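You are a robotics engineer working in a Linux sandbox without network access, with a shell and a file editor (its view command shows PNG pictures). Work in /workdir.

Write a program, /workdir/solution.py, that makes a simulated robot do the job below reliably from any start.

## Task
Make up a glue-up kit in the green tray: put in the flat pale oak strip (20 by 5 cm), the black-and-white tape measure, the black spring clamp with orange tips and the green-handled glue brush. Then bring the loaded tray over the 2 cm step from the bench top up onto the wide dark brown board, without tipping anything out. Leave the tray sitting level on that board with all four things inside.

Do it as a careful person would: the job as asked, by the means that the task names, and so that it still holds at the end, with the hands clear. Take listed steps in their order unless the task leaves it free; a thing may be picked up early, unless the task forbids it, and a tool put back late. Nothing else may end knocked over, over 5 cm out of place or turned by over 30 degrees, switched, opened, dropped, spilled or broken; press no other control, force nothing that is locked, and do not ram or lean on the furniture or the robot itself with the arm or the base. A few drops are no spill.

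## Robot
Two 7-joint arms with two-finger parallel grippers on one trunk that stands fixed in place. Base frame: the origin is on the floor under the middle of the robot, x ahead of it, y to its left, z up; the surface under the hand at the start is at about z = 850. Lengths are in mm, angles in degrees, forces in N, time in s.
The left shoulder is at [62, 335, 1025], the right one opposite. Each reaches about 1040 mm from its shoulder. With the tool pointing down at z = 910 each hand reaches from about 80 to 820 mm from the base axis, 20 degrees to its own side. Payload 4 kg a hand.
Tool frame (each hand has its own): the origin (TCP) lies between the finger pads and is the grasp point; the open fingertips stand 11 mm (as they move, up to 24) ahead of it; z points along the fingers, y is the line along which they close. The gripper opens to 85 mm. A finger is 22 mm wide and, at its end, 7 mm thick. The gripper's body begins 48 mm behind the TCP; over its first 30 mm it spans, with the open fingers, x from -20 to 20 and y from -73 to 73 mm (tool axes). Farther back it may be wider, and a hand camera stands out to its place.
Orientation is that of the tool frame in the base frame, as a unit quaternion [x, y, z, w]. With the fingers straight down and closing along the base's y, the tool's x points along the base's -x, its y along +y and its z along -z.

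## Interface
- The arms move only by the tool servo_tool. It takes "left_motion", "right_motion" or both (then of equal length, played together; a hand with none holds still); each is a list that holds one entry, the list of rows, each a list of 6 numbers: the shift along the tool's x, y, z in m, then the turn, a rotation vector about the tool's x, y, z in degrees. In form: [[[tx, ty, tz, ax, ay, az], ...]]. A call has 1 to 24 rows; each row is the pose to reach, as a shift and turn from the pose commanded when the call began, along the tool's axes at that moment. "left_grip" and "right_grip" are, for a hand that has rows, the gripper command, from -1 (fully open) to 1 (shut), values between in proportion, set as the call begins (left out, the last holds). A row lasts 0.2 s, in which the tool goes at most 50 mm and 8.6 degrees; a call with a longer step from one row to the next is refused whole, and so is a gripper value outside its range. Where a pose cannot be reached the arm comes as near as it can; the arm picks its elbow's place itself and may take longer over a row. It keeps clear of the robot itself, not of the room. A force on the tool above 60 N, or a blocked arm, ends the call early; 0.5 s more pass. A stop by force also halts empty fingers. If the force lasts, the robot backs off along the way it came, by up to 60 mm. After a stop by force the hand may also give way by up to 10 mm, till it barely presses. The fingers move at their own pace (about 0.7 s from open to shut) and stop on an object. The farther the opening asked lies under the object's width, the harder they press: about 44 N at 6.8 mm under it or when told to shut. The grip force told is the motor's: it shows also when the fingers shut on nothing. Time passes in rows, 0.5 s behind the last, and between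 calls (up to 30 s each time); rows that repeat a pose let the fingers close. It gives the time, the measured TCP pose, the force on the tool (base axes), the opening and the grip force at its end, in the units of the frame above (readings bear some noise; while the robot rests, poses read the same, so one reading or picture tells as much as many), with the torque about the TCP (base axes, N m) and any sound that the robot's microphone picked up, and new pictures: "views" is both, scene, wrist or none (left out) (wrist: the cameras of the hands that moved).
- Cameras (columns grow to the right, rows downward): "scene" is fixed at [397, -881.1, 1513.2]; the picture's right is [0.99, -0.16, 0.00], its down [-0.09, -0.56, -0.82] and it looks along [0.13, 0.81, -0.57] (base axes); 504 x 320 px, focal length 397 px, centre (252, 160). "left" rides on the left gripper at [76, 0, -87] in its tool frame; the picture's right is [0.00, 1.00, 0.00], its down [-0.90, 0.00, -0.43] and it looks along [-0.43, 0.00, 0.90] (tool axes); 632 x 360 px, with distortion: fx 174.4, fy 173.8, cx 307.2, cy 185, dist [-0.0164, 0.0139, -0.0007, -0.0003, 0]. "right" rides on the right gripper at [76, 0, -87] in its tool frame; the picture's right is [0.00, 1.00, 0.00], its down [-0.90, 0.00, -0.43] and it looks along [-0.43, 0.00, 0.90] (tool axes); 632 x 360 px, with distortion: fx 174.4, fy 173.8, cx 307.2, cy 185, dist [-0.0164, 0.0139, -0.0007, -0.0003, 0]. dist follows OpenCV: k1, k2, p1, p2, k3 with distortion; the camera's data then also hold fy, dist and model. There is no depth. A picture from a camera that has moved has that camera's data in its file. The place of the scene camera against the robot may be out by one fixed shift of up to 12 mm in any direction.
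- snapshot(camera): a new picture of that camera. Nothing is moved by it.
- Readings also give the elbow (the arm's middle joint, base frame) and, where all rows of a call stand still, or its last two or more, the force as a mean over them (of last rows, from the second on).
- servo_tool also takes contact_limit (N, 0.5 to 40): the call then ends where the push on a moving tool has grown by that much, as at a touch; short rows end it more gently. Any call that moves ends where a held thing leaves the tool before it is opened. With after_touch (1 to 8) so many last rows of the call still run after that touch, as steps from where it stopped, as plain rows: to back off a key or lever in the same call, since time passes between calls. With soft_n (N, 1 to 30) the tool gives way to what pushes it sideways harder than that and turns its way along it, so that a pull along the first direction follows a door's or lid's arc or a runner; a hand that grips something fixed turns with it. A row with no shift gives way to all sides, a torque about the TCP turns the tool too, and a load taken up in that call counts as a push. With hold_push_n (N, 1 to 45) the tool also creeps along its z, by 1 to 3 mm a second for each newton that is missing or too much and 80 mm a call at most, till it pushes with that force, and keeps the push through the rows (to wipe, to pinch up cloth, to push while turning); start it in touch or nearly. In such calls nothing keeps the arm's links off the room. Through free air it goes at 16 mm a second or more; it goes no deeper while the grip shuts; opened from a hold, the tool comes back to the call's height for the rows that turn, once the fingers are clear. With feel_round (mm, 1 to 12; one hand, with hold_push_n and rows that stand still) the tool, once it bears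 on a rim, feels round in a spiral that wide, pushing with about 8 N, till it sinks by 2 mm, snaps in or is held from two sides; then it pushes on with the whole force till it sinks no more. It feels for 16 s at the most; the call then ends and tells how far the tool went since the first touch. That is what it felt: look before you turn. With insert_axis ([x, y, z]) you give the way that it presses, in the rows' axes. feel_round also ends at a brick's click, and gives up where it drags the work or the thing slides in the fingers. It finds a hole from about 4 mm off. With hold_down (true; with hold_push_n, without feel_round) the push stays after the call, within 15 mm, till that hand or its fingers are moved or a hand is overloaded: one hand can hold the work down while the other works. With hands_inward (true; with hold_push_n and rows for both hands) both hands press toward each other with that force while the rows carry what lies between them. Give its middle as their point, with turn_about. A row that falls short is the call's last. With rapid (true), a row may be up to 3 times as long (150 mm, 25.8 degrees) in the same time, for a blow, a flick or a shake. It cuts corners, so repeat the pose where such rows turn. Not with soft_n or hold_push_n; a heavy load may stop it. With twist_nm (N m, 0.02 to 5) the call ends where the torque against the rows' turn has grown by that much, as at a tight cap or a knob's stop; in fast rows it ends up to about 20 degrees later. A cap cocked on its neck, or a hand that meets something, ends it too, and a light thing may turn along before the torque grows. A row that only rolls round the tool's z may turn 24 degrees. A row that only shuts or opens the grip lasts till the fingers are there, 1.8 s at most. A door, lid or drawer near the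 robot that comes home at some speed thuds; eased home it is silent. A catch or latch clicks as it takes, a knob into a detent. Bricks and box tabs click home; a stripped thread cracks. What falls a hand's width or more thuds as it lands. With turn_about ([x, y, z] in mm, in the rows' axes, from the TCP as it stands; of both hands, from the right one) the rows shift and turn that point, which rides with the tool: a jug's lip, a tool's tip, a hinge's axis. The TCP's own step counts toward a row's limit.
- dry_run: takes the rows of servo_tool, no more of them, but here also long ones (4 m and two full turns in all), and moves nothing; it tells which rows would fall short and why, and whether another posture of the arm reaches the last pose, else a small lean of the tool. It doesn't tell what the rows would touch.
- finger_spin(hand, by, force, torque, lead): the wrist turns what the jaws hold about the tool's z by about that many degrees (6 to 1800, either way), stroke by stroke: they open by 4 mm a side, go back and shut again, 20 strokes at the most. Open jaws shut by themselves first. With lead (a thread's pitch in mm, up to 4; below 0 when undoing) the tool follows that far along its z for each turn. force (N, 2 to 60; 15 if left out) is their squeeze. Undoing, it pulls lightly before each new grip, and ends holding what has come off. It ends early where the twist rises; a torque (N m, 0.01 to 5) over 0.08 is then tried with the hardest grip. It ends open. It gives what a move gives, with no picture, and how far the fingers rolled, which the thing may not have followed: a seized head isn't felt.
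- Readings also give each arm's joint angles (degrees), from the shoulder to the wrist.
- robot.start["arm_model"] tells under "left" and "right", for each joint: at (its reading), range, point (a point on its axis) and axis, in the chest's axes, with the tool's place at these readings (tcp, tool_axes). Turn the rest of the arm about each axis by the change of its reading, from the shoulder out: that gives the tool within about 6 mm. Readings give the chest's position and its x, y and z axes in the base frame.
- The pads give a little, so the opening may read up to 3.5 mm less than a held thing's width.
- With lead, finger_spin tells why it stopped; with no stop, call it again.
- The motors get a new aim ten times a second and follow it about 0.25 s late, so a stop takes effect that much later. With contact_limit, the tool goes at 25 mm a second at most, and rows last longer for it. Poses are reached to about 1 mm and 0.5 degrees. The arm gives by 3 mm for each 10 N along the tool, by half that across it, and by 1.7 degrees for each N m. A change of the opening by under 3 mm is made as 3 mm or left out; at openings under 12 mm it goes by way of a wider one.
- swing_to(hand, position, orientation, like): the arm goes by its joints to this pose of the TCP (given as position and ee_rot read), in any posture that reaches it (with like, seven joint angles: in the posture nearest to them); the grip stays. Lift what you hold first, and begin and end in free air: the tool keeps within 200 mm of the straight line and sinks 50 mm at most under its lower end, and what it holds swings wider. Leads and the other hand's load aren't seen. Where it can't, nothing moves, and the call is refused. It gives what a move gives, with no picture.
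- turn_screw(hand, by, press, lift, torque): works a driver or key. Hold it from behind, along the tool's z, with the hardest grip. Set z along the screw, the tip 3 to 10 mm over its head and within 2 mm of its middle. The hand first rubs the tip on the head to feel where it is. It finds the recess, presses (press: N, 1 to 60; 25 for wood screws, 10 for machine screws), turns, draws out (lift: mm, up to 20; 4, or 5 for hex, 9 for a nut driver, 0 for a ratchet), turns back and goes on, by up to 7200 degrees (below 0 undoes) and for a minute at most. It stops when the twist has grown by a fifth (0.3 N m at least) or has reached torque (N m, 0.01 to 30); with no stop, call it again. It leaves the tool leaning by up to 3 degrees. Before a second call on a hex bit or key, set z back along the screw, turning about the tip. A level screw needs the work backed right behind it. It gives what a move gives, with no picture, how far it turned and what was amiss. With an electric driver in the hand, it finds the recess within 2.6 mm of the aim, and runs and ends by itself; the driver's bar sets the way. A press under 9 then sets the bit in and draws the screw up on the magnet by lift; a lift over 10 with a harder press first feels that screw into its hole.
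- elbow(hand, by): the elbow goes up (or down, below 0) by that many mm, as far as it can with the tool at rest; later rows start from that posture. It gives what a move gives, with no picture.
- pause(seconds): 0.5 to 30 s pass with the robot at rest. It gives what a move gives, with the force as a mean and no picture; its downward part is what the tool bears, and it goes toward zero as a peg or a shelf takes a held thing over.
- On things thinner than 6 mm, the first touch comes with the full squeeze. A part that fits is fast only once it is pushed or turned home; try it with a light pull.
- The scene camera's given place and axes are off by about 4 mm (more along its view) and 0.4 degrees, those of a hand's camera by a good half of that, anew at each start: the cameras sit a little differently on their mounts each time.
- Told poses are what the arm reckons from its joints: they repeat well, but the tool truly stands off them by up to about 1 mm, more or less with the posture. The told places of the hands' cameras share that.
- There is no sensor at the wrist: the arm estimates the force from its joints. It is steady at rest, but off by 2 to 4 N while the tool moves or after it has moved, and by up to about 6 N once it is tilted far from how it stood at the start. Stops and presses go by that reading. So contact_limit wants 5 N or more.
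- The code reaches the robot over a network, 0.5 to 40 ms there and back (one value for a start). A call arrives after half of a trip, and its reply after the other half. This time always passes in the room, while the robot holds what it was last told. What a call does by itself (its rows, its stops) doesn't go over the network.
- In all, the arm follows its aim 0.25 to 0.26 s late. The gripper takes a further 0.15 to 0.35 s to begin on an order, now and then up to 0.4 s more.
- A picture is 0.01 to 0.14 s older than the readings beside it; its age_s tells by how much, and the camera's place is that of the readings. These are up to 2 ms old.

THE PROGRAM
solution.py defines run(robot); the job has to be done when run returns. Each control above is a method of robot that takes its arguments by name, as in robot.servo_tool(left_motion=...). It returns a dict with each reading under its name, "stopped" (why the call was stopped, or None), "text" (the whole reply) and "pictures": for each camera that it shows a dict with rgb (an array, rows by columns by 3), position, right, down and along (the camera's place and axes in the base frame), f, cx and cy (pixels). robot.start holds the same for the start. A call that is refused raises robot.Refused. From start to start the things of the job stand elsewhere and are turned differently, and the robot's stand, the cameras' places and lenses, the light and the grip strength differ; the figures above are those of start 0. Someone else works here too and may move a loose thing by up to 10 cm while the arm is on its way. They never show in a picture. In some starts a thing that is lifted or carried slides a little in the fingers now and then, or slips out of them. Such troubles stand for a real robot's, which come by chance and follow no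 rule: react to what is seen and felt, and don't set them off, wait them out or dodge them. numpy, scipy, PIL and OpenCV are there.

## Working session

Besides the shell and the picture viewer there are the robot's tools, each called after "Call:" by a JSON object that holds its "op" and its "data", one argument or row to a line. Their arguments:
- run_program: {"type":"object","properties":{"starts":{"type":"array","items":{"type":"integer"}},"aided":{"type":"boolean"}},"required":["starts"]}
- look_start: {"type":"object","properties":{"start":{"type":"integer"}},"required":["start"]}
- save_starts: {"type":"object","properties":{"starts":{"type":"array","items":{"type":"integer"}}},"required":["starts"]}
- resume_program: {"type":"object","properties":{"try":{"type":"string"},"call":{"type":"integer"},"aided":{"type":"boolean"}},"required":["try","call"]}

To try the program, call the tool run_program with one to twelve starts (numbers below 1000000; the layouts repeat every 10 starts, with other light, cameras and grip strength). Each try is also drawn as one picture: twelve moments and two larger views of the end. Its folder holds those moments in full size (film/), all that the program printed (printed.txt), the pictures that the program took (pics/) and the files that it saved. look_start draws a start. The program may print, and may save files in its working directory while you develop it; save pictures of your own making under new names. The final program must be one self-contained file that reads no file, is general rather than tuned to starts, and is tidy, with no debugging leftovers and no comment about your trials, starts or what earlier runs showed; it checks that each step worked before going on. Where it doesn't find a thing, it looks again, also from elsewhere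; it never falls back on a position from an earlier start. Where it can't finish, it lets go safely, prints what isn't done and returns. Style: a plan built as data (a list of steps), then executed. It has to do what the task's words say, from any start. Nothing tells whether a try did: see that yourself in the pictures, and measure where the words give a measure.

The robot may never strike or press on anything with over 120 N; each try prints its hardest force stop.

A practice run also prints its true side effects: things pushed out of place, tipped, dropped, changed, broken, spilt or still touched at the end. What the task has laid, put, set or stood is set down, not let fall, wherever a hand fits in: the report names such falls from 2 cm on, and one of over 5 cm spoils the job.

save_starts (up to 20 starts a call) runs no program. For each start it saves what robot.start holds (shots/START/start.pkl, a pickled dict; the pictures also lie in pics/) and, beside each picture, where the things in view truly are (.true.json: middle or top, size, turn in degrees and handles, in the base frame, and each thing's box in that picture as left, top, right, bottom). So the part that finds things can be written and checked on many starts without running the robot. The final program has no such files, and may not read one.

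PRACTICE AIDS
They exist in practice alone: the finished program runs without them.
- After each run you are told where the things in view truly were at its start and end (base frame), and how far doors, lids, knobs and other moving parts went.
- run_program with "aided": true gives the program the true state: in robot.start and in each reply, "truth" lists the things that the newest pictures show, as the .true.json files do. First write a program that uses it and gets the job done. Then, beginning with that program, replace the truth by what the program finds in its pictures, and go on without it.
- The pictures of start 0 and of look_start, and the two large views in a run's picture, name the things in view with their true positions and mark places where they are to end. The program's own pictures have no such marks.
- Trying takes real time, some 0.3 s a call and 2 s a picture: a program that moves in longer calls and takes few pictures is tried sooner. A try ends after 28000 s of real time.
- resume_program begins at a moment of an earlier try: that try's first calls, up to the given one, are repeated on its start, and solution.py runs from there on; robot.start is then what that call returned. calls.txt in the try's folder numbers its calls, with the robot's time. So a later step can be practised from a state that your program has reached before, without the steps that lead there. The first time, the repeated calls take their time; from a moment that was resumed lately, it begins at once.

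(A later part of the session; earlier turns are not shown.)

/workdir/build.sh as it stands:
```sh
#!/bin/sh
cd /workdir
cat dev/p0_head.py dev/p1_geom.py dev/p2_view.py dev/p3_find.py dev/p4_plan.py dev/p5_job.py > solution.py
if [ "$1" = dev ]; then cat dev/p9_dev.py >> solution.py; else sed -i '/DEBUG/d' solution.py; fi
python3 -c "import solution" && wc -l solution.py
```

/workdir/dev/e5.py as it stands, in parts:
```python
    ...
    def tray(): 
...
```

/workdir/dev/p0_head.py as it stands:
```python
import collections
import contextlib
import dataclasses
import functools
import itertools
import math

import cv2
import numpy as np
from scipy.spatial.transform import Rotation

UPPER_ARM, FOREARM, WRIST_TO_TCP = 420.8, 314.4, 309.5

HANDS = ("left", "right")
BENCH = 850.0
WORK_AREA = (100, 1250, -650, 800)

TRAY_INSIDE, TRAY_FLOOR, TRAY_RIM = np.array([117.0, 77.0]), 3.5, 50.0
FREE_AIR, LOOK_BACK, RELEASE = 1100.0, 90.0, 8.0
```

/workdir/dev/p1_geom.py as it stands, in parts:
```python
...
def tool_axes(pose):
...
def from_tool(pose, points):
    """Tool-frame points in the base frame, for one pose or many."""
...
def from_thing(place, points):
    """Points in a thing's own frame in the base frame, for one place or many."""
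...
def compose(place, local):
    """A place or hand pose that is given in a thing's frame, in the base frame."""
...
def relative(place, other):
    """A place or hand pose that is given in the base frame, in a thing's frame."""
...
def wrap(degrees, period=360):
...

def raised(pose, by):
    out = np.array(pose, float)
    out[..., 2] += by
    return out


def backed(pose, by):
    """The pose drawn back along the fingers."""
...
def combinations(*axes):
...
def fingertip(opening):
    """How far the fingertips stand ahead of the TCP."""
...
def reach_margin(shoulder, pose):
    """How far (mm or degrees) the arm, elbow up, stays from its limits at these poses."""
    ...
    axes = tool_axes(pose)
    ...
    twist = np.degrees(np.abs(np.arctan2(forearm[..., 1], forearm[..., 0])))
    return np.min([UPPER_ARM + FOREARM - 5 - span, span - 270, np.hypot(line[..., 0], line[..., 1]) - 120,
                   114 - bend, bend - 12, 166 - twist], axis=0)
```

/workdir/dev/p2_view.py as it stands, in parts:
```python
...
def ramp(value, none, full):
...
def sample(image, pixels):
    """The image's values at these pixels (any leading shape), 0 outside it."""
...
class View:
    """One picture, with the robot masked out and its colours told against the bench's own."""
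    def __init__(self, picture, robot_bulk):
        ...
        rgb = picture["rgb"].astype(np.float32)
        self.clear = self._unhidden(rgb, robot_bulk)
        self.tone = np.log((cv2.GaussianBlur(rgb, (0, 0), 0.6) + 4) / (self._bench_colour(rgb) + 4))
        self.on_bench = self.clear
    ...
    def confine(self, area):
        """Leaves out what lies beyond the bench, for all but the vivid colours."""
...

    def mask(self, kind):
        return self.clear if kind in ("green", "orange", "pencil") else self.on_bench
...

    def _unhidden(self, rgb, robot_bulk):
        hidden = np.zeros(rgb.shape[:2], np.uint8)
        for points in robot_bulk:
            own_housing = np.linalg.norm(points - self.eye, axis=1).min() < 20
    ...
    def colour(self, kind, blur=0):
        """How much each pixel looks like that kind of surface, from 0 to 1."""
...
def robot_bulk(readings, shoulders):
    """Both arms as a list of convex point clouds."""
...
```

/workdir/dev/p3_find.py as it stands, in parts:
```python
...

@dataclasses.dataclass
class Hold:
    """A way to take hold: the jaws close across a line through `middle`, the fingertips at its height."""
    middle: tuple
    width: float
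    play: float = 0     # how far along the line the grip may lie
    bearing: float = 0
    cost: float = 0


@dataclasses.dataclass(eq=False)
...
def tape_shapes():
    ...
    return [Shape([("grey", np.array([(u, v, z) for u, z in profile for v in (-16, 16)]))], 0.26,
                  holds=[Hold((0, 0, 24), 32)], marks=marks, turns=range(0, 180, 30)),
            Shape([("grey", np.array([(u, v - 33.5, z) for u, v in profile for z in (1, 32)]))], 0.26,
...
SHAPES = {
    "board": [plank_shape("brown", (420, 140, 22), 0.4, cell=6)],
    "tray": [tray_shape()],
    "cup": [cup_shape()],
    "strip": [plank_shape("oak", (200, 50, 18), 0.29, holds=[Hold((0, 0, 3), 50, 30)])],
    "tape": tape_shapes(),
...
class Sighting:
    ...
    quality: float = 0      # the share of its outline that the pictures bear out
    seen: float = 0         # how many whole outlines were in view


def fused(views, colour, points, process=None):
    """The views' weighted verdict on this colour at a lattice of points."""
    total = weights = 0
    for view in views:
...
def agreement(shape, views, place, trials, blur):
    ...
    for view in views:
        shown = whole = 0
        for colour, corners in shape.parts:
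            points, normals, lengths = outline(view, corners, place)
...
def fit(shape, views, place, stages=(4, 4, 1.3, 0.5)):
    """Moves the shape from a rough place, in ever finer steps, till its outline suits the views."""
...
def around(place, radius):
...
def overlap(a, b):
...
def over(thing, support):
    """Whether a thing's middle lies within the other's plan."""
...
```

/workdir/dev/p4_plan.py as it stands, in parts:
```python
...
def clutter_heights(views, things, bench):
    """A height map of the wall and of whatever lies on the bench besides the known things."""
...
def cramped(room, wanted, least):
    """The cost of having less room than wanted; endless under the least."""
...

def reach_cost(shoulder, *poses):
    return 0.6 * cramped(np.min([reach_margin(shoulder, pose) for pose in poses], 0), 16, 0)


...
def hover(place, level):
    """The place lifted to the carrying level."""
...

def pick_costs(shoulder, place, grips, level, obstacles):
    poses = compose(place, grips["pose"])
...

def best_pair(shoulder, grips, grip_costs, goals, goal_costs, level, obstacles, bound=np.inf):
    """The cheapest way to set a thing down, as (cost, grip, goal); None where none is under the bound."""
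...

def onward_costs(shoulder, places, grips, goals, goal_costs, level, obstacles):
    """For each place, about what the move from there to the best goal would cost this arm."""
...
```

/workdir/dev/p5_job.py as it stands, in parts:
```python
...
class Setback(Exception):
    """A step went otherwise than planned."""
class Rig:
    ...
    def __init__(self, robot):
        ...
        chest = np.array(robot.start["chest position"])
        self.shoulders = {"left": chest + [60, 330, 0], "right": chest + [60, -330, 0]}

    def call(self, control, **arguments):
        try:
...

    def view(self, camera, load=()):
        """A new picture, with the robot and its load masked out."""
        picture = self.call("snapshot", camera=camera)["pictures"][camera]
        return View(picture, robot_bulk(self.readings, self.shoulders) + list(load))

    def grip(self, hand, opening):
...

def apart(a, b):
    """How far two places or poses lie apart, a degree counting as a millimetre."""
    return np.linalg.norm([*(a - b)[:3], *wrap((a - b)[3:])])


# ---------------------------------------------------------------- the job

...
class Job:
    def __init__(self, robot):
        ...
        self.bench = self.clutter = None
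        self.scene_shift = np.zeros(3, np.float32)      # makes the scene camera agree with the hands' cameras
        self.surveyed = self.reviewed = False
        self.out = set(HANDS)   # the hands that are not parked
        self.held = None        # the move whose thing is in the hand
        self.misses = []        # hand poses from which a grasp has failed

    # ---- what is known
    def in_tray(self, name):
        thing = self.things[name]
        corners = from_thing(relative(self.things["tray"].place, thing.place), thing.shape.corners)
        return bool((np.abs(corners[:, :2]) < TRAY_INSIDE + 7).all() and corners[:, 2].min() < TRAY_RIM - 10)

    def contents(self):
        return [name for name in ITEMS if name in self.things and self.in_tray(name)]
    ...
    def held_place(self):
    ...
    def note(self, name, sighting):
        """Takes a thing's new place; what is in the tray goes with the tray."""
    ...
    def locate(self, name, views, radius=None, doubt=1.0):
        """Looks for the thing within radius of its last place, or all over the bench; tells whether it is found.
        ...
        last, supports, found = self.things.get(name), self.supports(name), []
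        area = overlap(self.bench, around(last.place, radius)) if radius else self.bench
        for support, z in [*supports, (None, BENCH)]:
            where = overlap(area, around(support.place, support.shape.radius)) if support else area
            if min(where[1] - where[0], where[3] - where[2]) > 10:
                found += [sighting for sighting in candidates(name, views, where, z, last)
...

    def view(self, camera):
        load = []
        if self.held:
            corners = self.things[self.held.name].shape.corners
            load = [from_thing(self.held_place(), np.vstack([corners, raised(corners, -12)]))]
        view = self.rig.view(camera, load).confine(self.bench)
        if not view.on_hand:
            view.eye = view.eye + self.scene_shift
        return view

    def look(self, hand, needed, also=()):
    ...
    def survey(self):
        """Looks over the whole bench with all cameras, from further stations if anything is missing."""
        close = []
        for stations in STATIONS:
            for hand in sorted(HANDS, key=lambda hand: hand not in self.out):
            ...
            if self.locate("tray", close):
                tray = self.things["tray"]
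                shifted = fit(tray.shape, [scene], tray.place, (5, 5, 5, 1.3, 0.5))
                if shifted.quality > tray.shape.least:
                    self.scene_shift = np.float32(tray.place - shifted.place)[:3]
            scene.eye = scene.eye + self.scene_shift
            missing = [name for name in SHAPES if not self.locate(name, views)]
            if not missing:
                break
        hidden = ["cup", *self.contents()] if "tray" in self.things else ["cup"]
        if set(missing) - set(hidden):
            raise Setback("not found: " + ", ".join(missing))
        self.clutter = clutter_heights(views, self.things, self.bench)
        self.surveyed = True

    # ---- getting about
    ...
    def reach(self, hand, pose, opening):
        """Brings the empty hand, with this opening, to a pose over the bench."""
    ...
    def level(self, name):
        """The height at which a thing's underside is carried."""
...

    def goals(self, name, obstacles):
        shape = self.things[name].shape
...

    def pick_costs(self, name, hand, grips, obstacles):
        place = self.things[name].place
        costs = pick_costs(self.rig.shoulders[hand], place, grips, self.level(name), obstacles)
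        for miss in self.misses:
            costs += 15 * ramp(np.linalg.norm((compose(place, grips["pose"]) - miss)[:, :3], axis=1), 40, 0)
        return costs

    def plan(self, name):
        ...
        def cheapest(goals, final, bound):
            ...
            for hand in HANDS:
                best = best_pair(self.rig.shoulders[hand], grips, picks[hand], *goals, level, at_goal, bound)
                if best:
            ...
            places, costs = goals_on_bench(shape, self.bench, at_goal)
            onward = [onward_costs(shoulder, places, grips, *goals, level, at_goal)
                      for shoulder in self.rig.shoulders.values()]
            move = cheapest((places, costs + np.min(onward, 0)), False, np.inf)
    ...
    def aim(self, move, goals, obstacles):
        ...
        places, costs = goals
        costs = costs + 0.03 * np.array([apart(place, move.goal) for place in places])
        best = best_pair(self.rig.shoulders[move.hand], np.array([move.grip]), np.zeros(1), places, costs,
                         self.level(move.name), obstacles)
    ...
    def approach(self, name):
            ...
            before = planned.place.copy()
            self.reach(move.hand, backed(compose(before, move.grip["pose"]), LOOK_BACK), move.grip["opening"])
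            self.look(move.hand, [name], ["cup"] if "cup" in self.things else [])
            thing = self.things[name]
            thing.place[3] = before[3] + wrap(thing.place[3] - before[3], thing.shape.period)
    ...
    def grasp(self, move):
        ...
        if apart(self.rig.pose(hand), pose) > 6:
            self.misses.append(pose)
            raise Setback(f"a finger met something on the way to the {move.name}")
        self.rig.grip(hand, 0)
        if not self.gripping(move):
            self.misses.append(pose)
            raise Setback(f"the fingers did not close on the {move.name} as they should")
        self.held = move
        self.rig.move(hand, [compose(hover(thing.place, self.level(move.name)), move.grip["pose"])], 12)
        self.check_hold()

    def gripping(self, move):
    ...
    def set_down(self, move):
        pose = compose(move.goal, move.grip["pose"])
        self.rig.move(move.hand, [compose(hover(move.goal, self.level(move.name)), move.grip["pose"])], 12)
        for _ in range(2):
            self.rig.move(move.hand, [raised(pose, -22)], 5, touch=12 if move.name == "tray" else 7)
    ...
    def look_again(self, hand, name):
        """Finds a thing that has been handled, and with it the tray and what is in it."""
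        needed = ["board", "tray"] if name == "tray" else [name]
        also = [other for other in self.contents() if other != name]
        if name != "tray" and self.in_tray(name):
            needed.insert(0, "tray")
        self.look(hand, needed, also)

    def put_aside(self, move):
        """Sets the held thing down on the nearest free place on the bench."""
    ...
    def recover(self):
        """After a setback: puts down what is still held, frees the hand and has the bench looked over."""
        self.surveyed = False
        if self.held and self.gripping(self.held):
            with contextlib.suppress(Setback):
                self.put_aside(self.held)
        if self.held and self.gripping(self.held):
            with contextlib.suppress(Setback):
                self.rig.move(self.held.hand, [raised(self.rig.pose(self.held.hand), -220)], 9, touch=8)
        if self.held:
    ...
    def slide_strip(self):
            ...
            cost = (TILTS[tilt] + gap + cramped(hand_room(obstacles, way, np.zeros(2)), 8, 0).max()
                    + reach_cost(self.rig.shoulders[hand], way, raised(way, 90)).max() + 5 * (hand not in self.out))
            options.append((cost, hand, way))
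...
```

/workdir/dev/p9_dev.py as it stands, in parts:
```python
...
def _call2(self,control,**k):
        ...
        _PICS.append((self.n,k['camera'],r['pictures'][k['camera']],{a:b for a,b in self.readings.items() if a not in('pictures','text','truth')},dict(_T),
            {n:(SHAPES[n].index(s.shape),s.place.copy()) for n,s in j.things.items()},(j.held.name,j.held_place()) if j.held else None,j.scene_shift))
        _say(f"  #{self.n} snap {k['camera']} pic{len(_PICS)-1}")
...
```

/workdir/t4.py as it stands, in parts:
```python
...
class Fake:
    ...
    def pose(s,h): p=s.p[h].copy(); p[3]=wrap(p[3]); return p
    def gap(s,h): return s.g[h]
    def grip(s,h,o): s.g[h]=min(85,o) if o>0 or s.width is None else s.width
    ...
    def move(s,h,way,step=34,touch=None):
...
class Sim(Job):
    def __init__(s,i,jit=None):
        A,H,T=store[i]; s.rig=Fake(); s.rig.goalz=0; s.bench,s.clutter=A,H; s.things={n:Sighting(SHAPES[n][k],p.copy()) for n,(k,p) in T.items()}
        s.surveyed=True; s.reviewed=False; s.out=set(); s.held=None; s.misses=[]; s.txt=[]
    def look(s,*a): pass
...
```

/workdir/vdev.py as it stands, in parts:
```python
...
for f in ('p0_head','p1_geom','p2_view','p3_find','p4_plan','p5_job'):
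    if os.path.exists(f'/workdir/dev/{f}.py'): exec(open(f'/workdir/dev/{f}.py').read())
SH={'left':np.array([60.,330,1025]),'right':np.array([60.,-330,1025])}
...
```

```bash
cd /workdir; python3 - <<'E'
import re
def sub(f,a,b,n=1):
    s=open(f'dev/{f}.py').read(); assert s.count(a)>=1,(f,a); assert n!=1 or s.count(a)==1,(f,a,s.count(a)); open(f'dev/{f}.py','w').write(s.replace(a,b))
sub('p0_head','import contextlib\n','import contextlib\nimport copy\n')
# reach: keep the arm off the trunk
sub('p1_geom','''    return np.min([UPPER_ARM + FOREARM - 5 - span, span - 270, np.hypot(line[..., 0], line[..., 1]) - 120,
                   114 - bend, bend - 12, 166 - twist], axis=0)''',
'''    plan = line[..., :2]
    out = np.linalg.norm(plan, axis=-1)
    past_trunk = shoulder[:2] + np.clip(-plan @ shoulder[:2] / out ** 2, 0, 1)[..., None] * plan
    return np.min([UPPER_ARM + FOREARM - 5 - span, span - 270, out - 120, np.linalg.norm(past_trunk, axis=-1) - 180,
                   114 - bend, bend - 12, 166 - twist], axis=0)''')
# views
sub('p2_view','''        self.clear = self._unhidden(rgb, robot_bulk)
''','''        self.clear = self._unhidden(robot_bulk)
''')
sub('p2_view','''    def mask(self, kind):''','''    def without(self, cover):
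        """The same view, less what a convex cloud of points covers."""
        view, free = copy.copy(self), self._unhidden([cover])
        view.clear, view.on_bench = self.clear * free, self.on_bench * free
        return view

    def mask(self, kind):''')
sub('p2_view','''    def _unhidden(self, rgb, robot_bulk):
        hidden = np.zeros(rgb.shape[:2], np.uint8)
        for points in robot_bulk:''','''    def _unhidden(self, bulk):
        hidden = np.zeros(self.lens["rgb"].shape[:2], np.uint8)
        for points in bulk:''')
s=open('dev/p2_view.py').read().rstrip('\n')+'''


def mount_error(view, pose, opening):
    """How far a hand camera sits from its told place (tool frame), found by fitting the edges of the finger pads."""
    tip, face, back = fingertip(opening), opening / 2 + 1, opening / 2 + 7.4
    pad = np.array([(11, back, tip - 37), (11, face, tip - 37), (-11, face, tip - 37),
                    (-11, face, tip), (11, face, tip), (11, back, tip)])
    lines = pad[[(0, 1), (1, 2), (2, 3), (3, 4), (4, 5), (5, 0), (1, 4)], :]
    lines = np.vstack([lines, lines * [1, -1, 1]])
    points = np.linspace(lines[:, 0], lines[:, 1], 9, axis=1)[:, 1:-1].reshape(-1, 3)
    along = np.repeat(np.diff(view.pixels(from_tool(pose, lines)), axis=1)[:, 0], 7, axis=0)
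    lengths = np.linalg.norm(along, axis=1)
    normals = along[:, ::-1] * [1, -1] / lengths[:, None]
    error = np.zeros(3)
    for step, blur in ((3, 1.8), (1, 1.0), (0.3, 0.7)):
        trials = error + step * combinations(*[range(-3, 4)] * 3)
        pixels, image = view.pixels(from_tool(pose, points - trials[:, None])), view.colour("any", blur)
        contrast = np.abs(sample(image, pixels + blur * normals) - sample(image, pixels - blur * normals))[..., 0]
        error = trials[np.argmax(contrast / (contrast + 0.6) @ lengths)]
    return error

'''
open('dev/p2_view.py','w').write(s)
sub('p3_find','''        shown = whole = 0
''','''        shown, whole = 0, 1e-6
''')
sub('p3_find','''holds=[Hold((0, 0, 24), 32)], marks=marks, turns=range(0, 180, 30)),''',
'''holds=[Hold((0, 0, 24), 32), Hold((0, 0, 24), 67, bearing=90, cost=25)], marks=marks,
                  turns=range(0, 180, 30)),''')
# job
sub('p5_job','''        self.shoulders = {"left": chest + [60, 330, 0], "right": chest + [60, -330, 0]}
''','''        self.shoulders = {"left": chest + [60, 330, 0], "right": chest + [60, -330, 0]}
        self.offsets = {"scene": np.zeros(3)}       # camera: its true place less its told one, in its mount's axes
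''')
sub('p5_job','''    def view(self, camera, load=()):
        """A new picture, with the robot and its load masked out."""
        picture = self.call("snapshot", camera=camera)["pictures"][camera]
        return View(picture, robot_bulk(self.readings, self.shoulders) + list(load))
''','''    def view(self, camera):
        """A new picture. A hand camera's first one also serves to find its true place."""
        picture = dict(self.call("snapshot", camera=camera)["pictures"][camera])
        bulk = robot_bulk(self.readings, self.shoulders)
        if camera not in self.offsets:
            self.offsets[camera] = mount_error(View(picture, bulk), self.pose(camera), min(self.gap(camera), 85))
        axes = tool_axes(self.pose(camera)) if camera in HANDS else np.eye(3)
        picture["position"] = picture["position"] + axes @ self.offsets[camera]
        return View(picture, bulk)
''')
sub('p5_job','''        self.scene_shift = np.zeros(3, np.float32)      # makes the scene camera agree with the hands' cameras
''','')
sub('p5_job','''        self.misses = []        # hand poses from which a grasp has failed
''','''        self.trying = None      # the hand pose at which a thing is about to be taken or set down
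        self.misses = []        # such poses at which that has failed
''')
sub('p5_job','''        thing = self.things[name]
        corners = from_thing(relative(self.things["tray"].place, thing.place), thing.shape.corners)
        return bool((np.abs(corners[:, :2]) < TRAY_INSIDE + 7).all() and corners[:, 2].min() < TRAY_RIM - 10)
''','''        thing = self.things[name]
        place = relative(self.things["tray"].place, thing.place)
        return bool((np.abs(place[:2]) < TRAY_INSIDE).all() and place[2] < TRAY_RIM - 10
                    and (np.abs(from_thing(place, thing.shape.corners)[:, :2]) < TRAY_INSIDE + 14).all())
''')
sub('p5_job','''        area = overlap(self.bench, around(last.place, radius)) if radius else self.bench
''','''        area = overlap(self.bench, around(last.place, radius)) if radius else self.bench
        if name == "board" and last and "tray" in self.things and over(self.things["tray"], last):
            views = [view.without(self.things["tray"].cover()) for view in views]
''')
sub('p3_find','''    seen: float = 0         # how many whole outlines were in view
''','''    seen: float = 0         # how many whole outlines were in view

    def cover(self):
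        """The room that it takes up, even if it hangs a little lower."""
        return from_thing(self.place, np.vstack([self.shape.corners, raised(self.shape.corners, -12)]))
''')
sub('p5_job','''    def view(self, camera):
        load = []
        if self.held:
            corners = self.things[self.held.name].shape.corners
            load = [from_thing(self.held_place(), np.vstack([corners, raised(corners, -12)]))]
        view = self.rig.view(camera, load).confine(self.bench)
        if not view.on_hand:
            view.eye = view.eye + self.scene_shift
        return view
''','''    def view(self, camera):
        view = self.rig.view(camera).confine(self.bench)
        if self.held:
            return view.without(Sighting(self.things[self.held.name].shape, self.held_place()).cover())
        return view
''')
sub('p5_job','''                tray = self.things["tray"]
                shifted = fit(tray.shape, [scene], tray.place, (5, 5, 5, 1.3, 0.5))
                if shifted.quality > tray.shape.least:
                    self.scene_shift = np.float32(tray.place - shifted.place)[:3]
            scene.eye = scene.eye + self.scene_shift
            missing = [name for name in SHAPES if not self.locate(name, views)]
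            if not missing:
                break
        hidden = ["cup", *self.contents()] if "tray" in self.things else ["cup"]
        if set(missing) - set(hidden):
            raise Setback("not found: " + ", ".join(missing))
        self.clutter = clutter_heights(views, self.things, self.bench)
        self.surveyed = True
''','''                self.align(scene, self.things["tray"])
            missing = [name for name in sought if not self.locate(name, views)]
            if not missing:
                break
        hidden = ["cup", *self.contents()] if "tray" in self.things else ["cup"]
        if set(missing) - set(hidden):
            raise Setback("not found: " + ", ".join(missing))
        self.clutter = clutter_heights(views, self.things, self.bench)
        self.surveyed = True

    def align(self, scene, thing):
        """Makes the scene camera agree with the hands' cameras on a thing that they have found."""
        shifted = fit(thing.shape, [scene], thing.place, (5, 5, 5, 1.3, 0.5))
        if shifted.quality > thing.shape.least:
            shift = np.float32(thing.place - shifted.place)[:3]
            scene.eye, self.rig.offsets["scene"] = scene.eye + shift, self.rig.offsets["scene"] + shift
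''')
sub('p5_job','''        close = []
        for stations''','''        close, sought = [], [name for name in SHAPES if name != "cup" or name not in self.things]
        for stations''')
sub('p5_job','''    def pick_costs(self, name, hand, grips, obstacles):
        place = self.things[name].place
        costs = pick_costs(self.rig.shoulders[hand], place, grips, self.level(name), obstacles)
        for miss in self.misses:
            costs += 15 * ramp(np.linalg.norm((compose(place, grips["pose"]) - miss)[:, :3], axis=1), 40, 0)
        return costs
''','''    def pick_costs(self, name, hand, grips, obstacles):
        return pick_costs(self.arm(hand), self.things[name].place, grips, self.level(name), obstacles)
''')
sub('p5_job','''    def goals(self, name, obstacles):''','''    def arm(self, hand):
        return Arm(self.rig.shoulders[hand], self.misses[hand])

    def goals(self, name, obstacles):''')
sub('p5_job','''        self.trying = None      # the hand pose at which a thing is about to be taken or set down
        self.misses = []        # such poses at which that has failed
''','''        self.trying = None      # the hand, and its pose, with which a thing is about to be taken or set down
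        self.misses = {hand: [] for hand in HANDS}      # such poses at which that has failed
''')
sub('p5_job','best = best_pair(self.rig.shoulders[hand], grips','best = best_pair(self.arm(hand), grips')
sub('p5_job','''            onward = [onward_costs(shoulder, places, grips, *goals, level, at_goal)
                      for shoulder in self.rig.shoulders.values()]''','''            onward = [onward_costs(self.arm(hand), places, grips, *goals, level, at_goal) for hand in HANDS]''')
sub('p5_job','''best = best_pair(self.rig.shoulders[move.hand], np.array''','''best = best_pair(self.arm(move.hand), np.array''')
sub('p5_job','''reach_cost(self.rig.shoulders[hand], way, raised(way, 90)).max()''','''self.arm(hand).cost(way, raised(way, 90)).max()''')
sub('p4_plan','''def reach_cost(shoulder, *poses):
    return 0.6 * cramped(np.min([reach_margin(shoulder, pose) for pose in poses], 0), 16, 0)
''','''@dataclasses.dataclass
class Arm:
    shoulder: np.ndarray
    misses: list    # poses at which it has failed

    def cost(self, poses, *on_the_way):
        """The cost of working at these poses, which grows near the arm's limits and near its misses."""
        margin = np.min([reach_margin(self.shoulder, pose) for pose in (poses, *on_the_way)], 0)
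        return 0.6 * cramped(margin, 16, 0) + sum(15 * ramp(apart(poses, miss), 40, 0) for miss in self.misses)
''')
sub('p4_plan','reach_cost(shoulder, ','arm.cost(',0)
for f in('pick_costs','best_pair','onward_costs'): sub('p4_plan',f+'(shoulder,',f+'(arm,',0)
sub('p4_plan','''arm.cost(poses, backed(poses, LOOK_BACK),
                                                           compose(''','''arm.cost(poses, backed(poses, LOOK_BACK),
                                                         compose(''')
sub('p5_job','''def apart(a, b):
    """How far two places or poses lie apart, a degree counting as a millimetre."""
    return np.linalg.norm([*(a - b)[:3], *wrap((a - b)[3:])])


''','')
sub('p1_geom','''def raised(pose, by):''','''def apart(a, b):
    """How far places or poses lie apart, a degree counting as a millimetre."""
    return np.hypot(np.linalg.norm((a - b)[..., :3], axis=-1), np.linalg.norm(wrap((a - b)[..., 3:]), axis=-1))


def raised(pose, by):''')
sub('p5_job','''0.03 * np.array([apart(place, move.goal) for place in places])''','''0.03 * apart(places, move.goal)''')
sub('p5_job','''            self.reach(move.hand, backed(compose(before, move.grip["pose"]), LOOK_BACK), move.grip["opening"])
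            self.look(move.hand, [name], ["cup"] if "cup" in self.things else [])
''','''            self.trying = move.hand, compose(before, move.grip["pose"])
            self.reach(move.hand, backed(self.trying[1], LOOK_BACK), move.grip["opening"])
            self.look(move.hand, [name])
''')
sub('p5_job','''            self.misses.append(pose)
            raise Setback(f"a finger met something on the way to the {move.name}")
        self.rig.grip(hand, 0)
        if not self.gripping(move):
            self.misses.append(pose)
            raise Setback(f"the fingers did not close on the {move.name} as they should")
        self.held = move
''','''            raise Setback(f"a finger met something on the way to the {move.name}")
        self.look(hand, [], [move.name])
        if math.dist(self.things[move.name].place[:2], thing.place[:2]) > 15:
            raise Setback(f"the {move.name} is not between the fingers as planned")
        self.rig.grip(hand, 0)
        if not self.gripping(move):
            raise Setback(f"the fingers did not close on the {move.name} as they should")
        self.held, self.trying = move, None
''')
sub('p5_job','''        pose = compose(move.goal, move.grip["pose"])
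        self.rig.move(move.hand, [compose(hover(move.goal''','''        pose = compose(move.goal, move.grip["pose"])
        self.trying = move.hand, pose
        self.rig.move(move.hand, [compose(hover(move.goal''')
sub('p5_job','''        self.held = None
        self.note(move.name, Sighting(self.things[move.name].shape, place.copy()))''','''        self.held = self.trying = None
        self.note(move.name, Sighting(self.things[move.name].shape, place.copy()))''')
sub('p5_job','''        needed = ["board", "tray"] if name == "tray" else [name]
        also = [other for other in self.contents() if other != name]
        if name != "tray" and self.in_tray(name):
            needed.insert(0, "tray")
        self.look(hand, needed, also)
''','''        also = [other for other in self.contents() if other != name]
        if name == "tray":
            self.look(hand, [name], ["board", *also])
        else:
            self.look(hand, ["tray", name] if self.in_tray(name) else [name], also)
''')
sub('p5_job','''        self.surveyed = False
        if self.held and self.gripping(self.held):
            with contextlib.suppress(Setback):
                self.put_aside''','''        self.surveyed = False
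        if self.trying:
            self.misses[self.trying[0]].append(self.trying[1])
            self.trying = None
        if self.held and self.gripping(self.held):
            with contextlib.suppress(Setback):
                self.put_aside''')
sub('p9_dev','j.scene_shift))','dict(self.offsets)))')
s=open('t4.py').read().replace("s.misses=[];","s.misses={h:[] for h in HANDS}; s.trying=None;"); open('t4.py','w').write(s)
E
./build.sh dev; python3 t4.py 0 1 2 3 4 > a.txt & python3 t4.py 5 6 7 8 9 > b.txt; wait; cat a.txt b.txt | cut -c1-150
```

```text
1432 solution.py
0 11s
   strip l g(0,0,180,0) o12 r6 m49/43 ->(0,-40,4,0) r2/11 [room42 up1 turn-6 2.5s]
   tape  r g(4,0,0,-15) o22 r10 m40/34 ->(80,32,4,90) r6/10 [room73 up0 turn-79 0.0s]
   clamp l g(19,0,180,0) o22 r10 m27/50 ->(-32,28,4,0) r2/6 [room38 up0 turn103 2.9s]
   brush l g(-5,0,0,0) o22 r10 m33/39 ->(4,-44,22,-180) r10/16 [room33 up0 turn-15 2.1s]
   tray  r g(-118,0,270,0) o22 r10 m31/19 ->(0,0,22,0) r198/100 [room66 up0 turn21 0.0s]
1 11s
   strip l g(-3,0,180,-15) o12 r4 m26/39 ->(4,12,4,-180) r6/12 [room34 up10 turn-90 2.4s]
   tape  r g(4,0,0,-15) o22 r10 m49/30 ->(76,-28,4,90) r8/14 [room134 up0 turn-27 0.0s]
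   clamp r g(19,0,180,0) o22 r12 m37/49 ->(-24,-28,4,-180) r2/6 [room34 up0 turn-273 3.0s]
   brush l g(-9,0,180,-15) o22 r10 m29/49 ->(8,44,22,-180) r8/12 [room40 up0 turn-23 2.4s]
   tray  r g(-118,7,90,-25) o22 r10 m6/19 ->(0,0,22,0) r160/130 [room130 up0 turn0 0.0s]
2 10s
   strip r g(-3,0,180,-15) o12 r4 m49/26 ->(-4,32,4,-180) r2/13 [room32 up9 turn-37 2.4s]
   tape  r g(0,0,0,0) o22 r10 m35/38 ->(-76,-24,4,90) r8/15 [room114 up0 turn34 0.0s]
   clamp r g(19,0,180,0) o22 r12 m17/21 ->(24,-28,4,0) r2/6 [room26 up0 turn250 2.5s]
   brush r g(-5,0,180,0) o22 r10 m39/50 ->(-4,44,22,-180) r8/15 [room35 up0 turn-164 2.0s]
   tray  r g(118,-9,270,-35) o22 r9 m19/9 ->(0,0,22,-180) r114/56 [room50 up0 turn121 0.0s]
3 10s
   strip l g(0,0,0,0) o22 r10 m41/34 ->(8,32,4,0) r2/8 [room36 up0 turn4 2.2s]
   tape  l g(0,4,90,-25) o18 r8 m38/43 ->(-92,-16,4,-90) r11/8 move-5 [room152 up0 turn-72 0.0s]
   clamp r g(19,0,180,0) o22 r11 m46/45 ->(24,-28,4,-180) r2/6 [room-3 up2 turn-209 2.7s]
   brush l g(-5,0,180,0) o22 r10 m30/32 ->(4,44,22,-180) r9/16 [room37 up0 turn-140 2.0s]
   tray  r g(12,-78,0,-45) o22 r10 m29/17 ->(0,0,22,164) r196/44 move-6 [room44 up0 turn137 0.0s]
4 7s
   strip l g(3,0,0,-15) o22 r10 m42/32 ->(-0,-32,4,0) r2/16 [room36 up0 turn28 2.1s]
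   tape  r g(0,0,0,0) o22 r10 m48/32 ->(-76,32,4,90) r8/10 [room36 up0 turn106 0.0s]
   clamp r g(19,0,180,0) o22 r11 m33/25 ->(28,28,4,0) r2/6 [room14 up0 turn-61 0.0s]
   brush r g(-5,0,0,0) o22 r10 m32/33 ->(4,-44,22,-180) r8/16 [room39 up0 turn102 2.2s]
   tray  r g(118,0,90,0) o22 r9 m30/29 ->(0,0,22,-180) r198/194 [room131 up0 turn78 0.0s]
5 8s
   strip l g(0,0,0,0) o22 r10 m44/30 ->(4,32,4,0) r2/12 [room34 up0 turn16 2.5s]
   tape  r g(0,0,0,0) o22 r9 m18/35 ->(-76,-20,4,90) r8/12 [room64 up0 turn137 0.0s]
   clamp l g(19,0,0,0) o22 r11 m27/50 ->(32,-28,4,0) r2/6 [room47 up0 turn51 0.0s]
   brush l g(-5,0,0,0) o22 r10 m28/25 ->(8,44,22,0) r8/10 [room39 up0 turn-103 2.4s]
   tray  r g(118,-4,90,15) o22 r10 m48/5 ->(0,0,22,-180) r198/190 [room63 up0 turn149 0.0s]
6 8s
   strip l g(-8,0,180,0) o12 r4 m45/37 ->(-4,32,4,0) r2/12 [room32 up1 turn59 2.2s]
   tape  r g(0,0,0,0) o22 r7 m42/42 ->(76,-24,4,90) r8/15 [room17 up0 turn-35 0.0s]
   clamp r g(19,0,0,0) o22 r12 m9/32 ->(-24,-28,4,-180) r2/6 [room121 up0 turn-49 0.0s]
   brush l g(-5,0,180,0) o22 r10 m28/38 ->(-4,44,22,-180) r8/15 [room38 up0 turn-159 2.4s]
   tray  r g(-9,-78,180,-35) o22 r9 m33/32 ->(0,0,22,0) r198/120 [room120 up0 turn-52 0.0s]
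7 10s
   strip l g(3,0,0,-15) o22 r10 m47/48 ->(-4,-32,4,0) r2/12 [room35 up0 turn-4 2.4s]
   tape  r g(0,0,0,0) o22 r10 m39/36 ->(-76,32,4,90) r8/10 [room91 up0 turn12 0.0s]
   clamp r g(19,0,180,0) o22 r8 m48/31 ->(24,28,4,-180) r2/6 [room16 up1 turn-115 2.6s]
   brush l g(-9,0,0,15) o22 r10 m49/20 ->(-0,-44,22,-180) r8/19 [room40 up0 turn127 2.3s]
   tray  r g(118,7,90,-25) o22 r10 m4/34 ->(0,0,22,0) r198/138 [room82 up0 turn14 0.0s]
8 16s
   strip l g(-3,0,180,-15) o12 r4 m28/33 ->(4,-40,4,-180) r2/11 [room26 up0 turn-93 2.0s]
   tape  r g(0,0,0,0) o22 r10 m17/37 ->(76,28,4,90) r8/16 [room37 up0 turn125 1.9s]
   clamp l g(19,0,0,0) o22 r11 m27/39 ->(-28,28,4,0) r2/6 [room36 up2 turn-38 2.4s]
   brush l g(-5,0,180,0) o22 r10 m36/45 ->(0,-44,22,-180) r10/20 [room33 up0 turn-94 2.3s]
   tray  r g(-118,-9,90,35) o22 r10 m28/13 ->(0,0,22,-172) r165/99 [room14 up0 turn185 4.0s]
9 7s
   strip l g(-8,0,180,0) o12 r6 m50/44 ->(4,32,4,0) r2/12 [room34 up0 turn22 2.0s]
   tape  r g(0,0,0,0) o22 r10 m40/40 ->(76,-24,4,90) r8/15 [room52 up0 turn-95 0.0s]
   clamp r g(19,0,180,0) o22 r11 m17/30 ->(-28,-28,4,0) r2/6 [room34 up0 turn-24 0.0s]
   brush l g(-5,0,0,0) o22 r10 m25/44 ->(4,44,22,0) r8/15 [room32 up0 turn-150 2.2s]
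   tray  r g(-118,0,270,0) o22 r10 m30/32 ->(0,0,22,0) r198/138 [room72 up0 turn2 0.0s]
```

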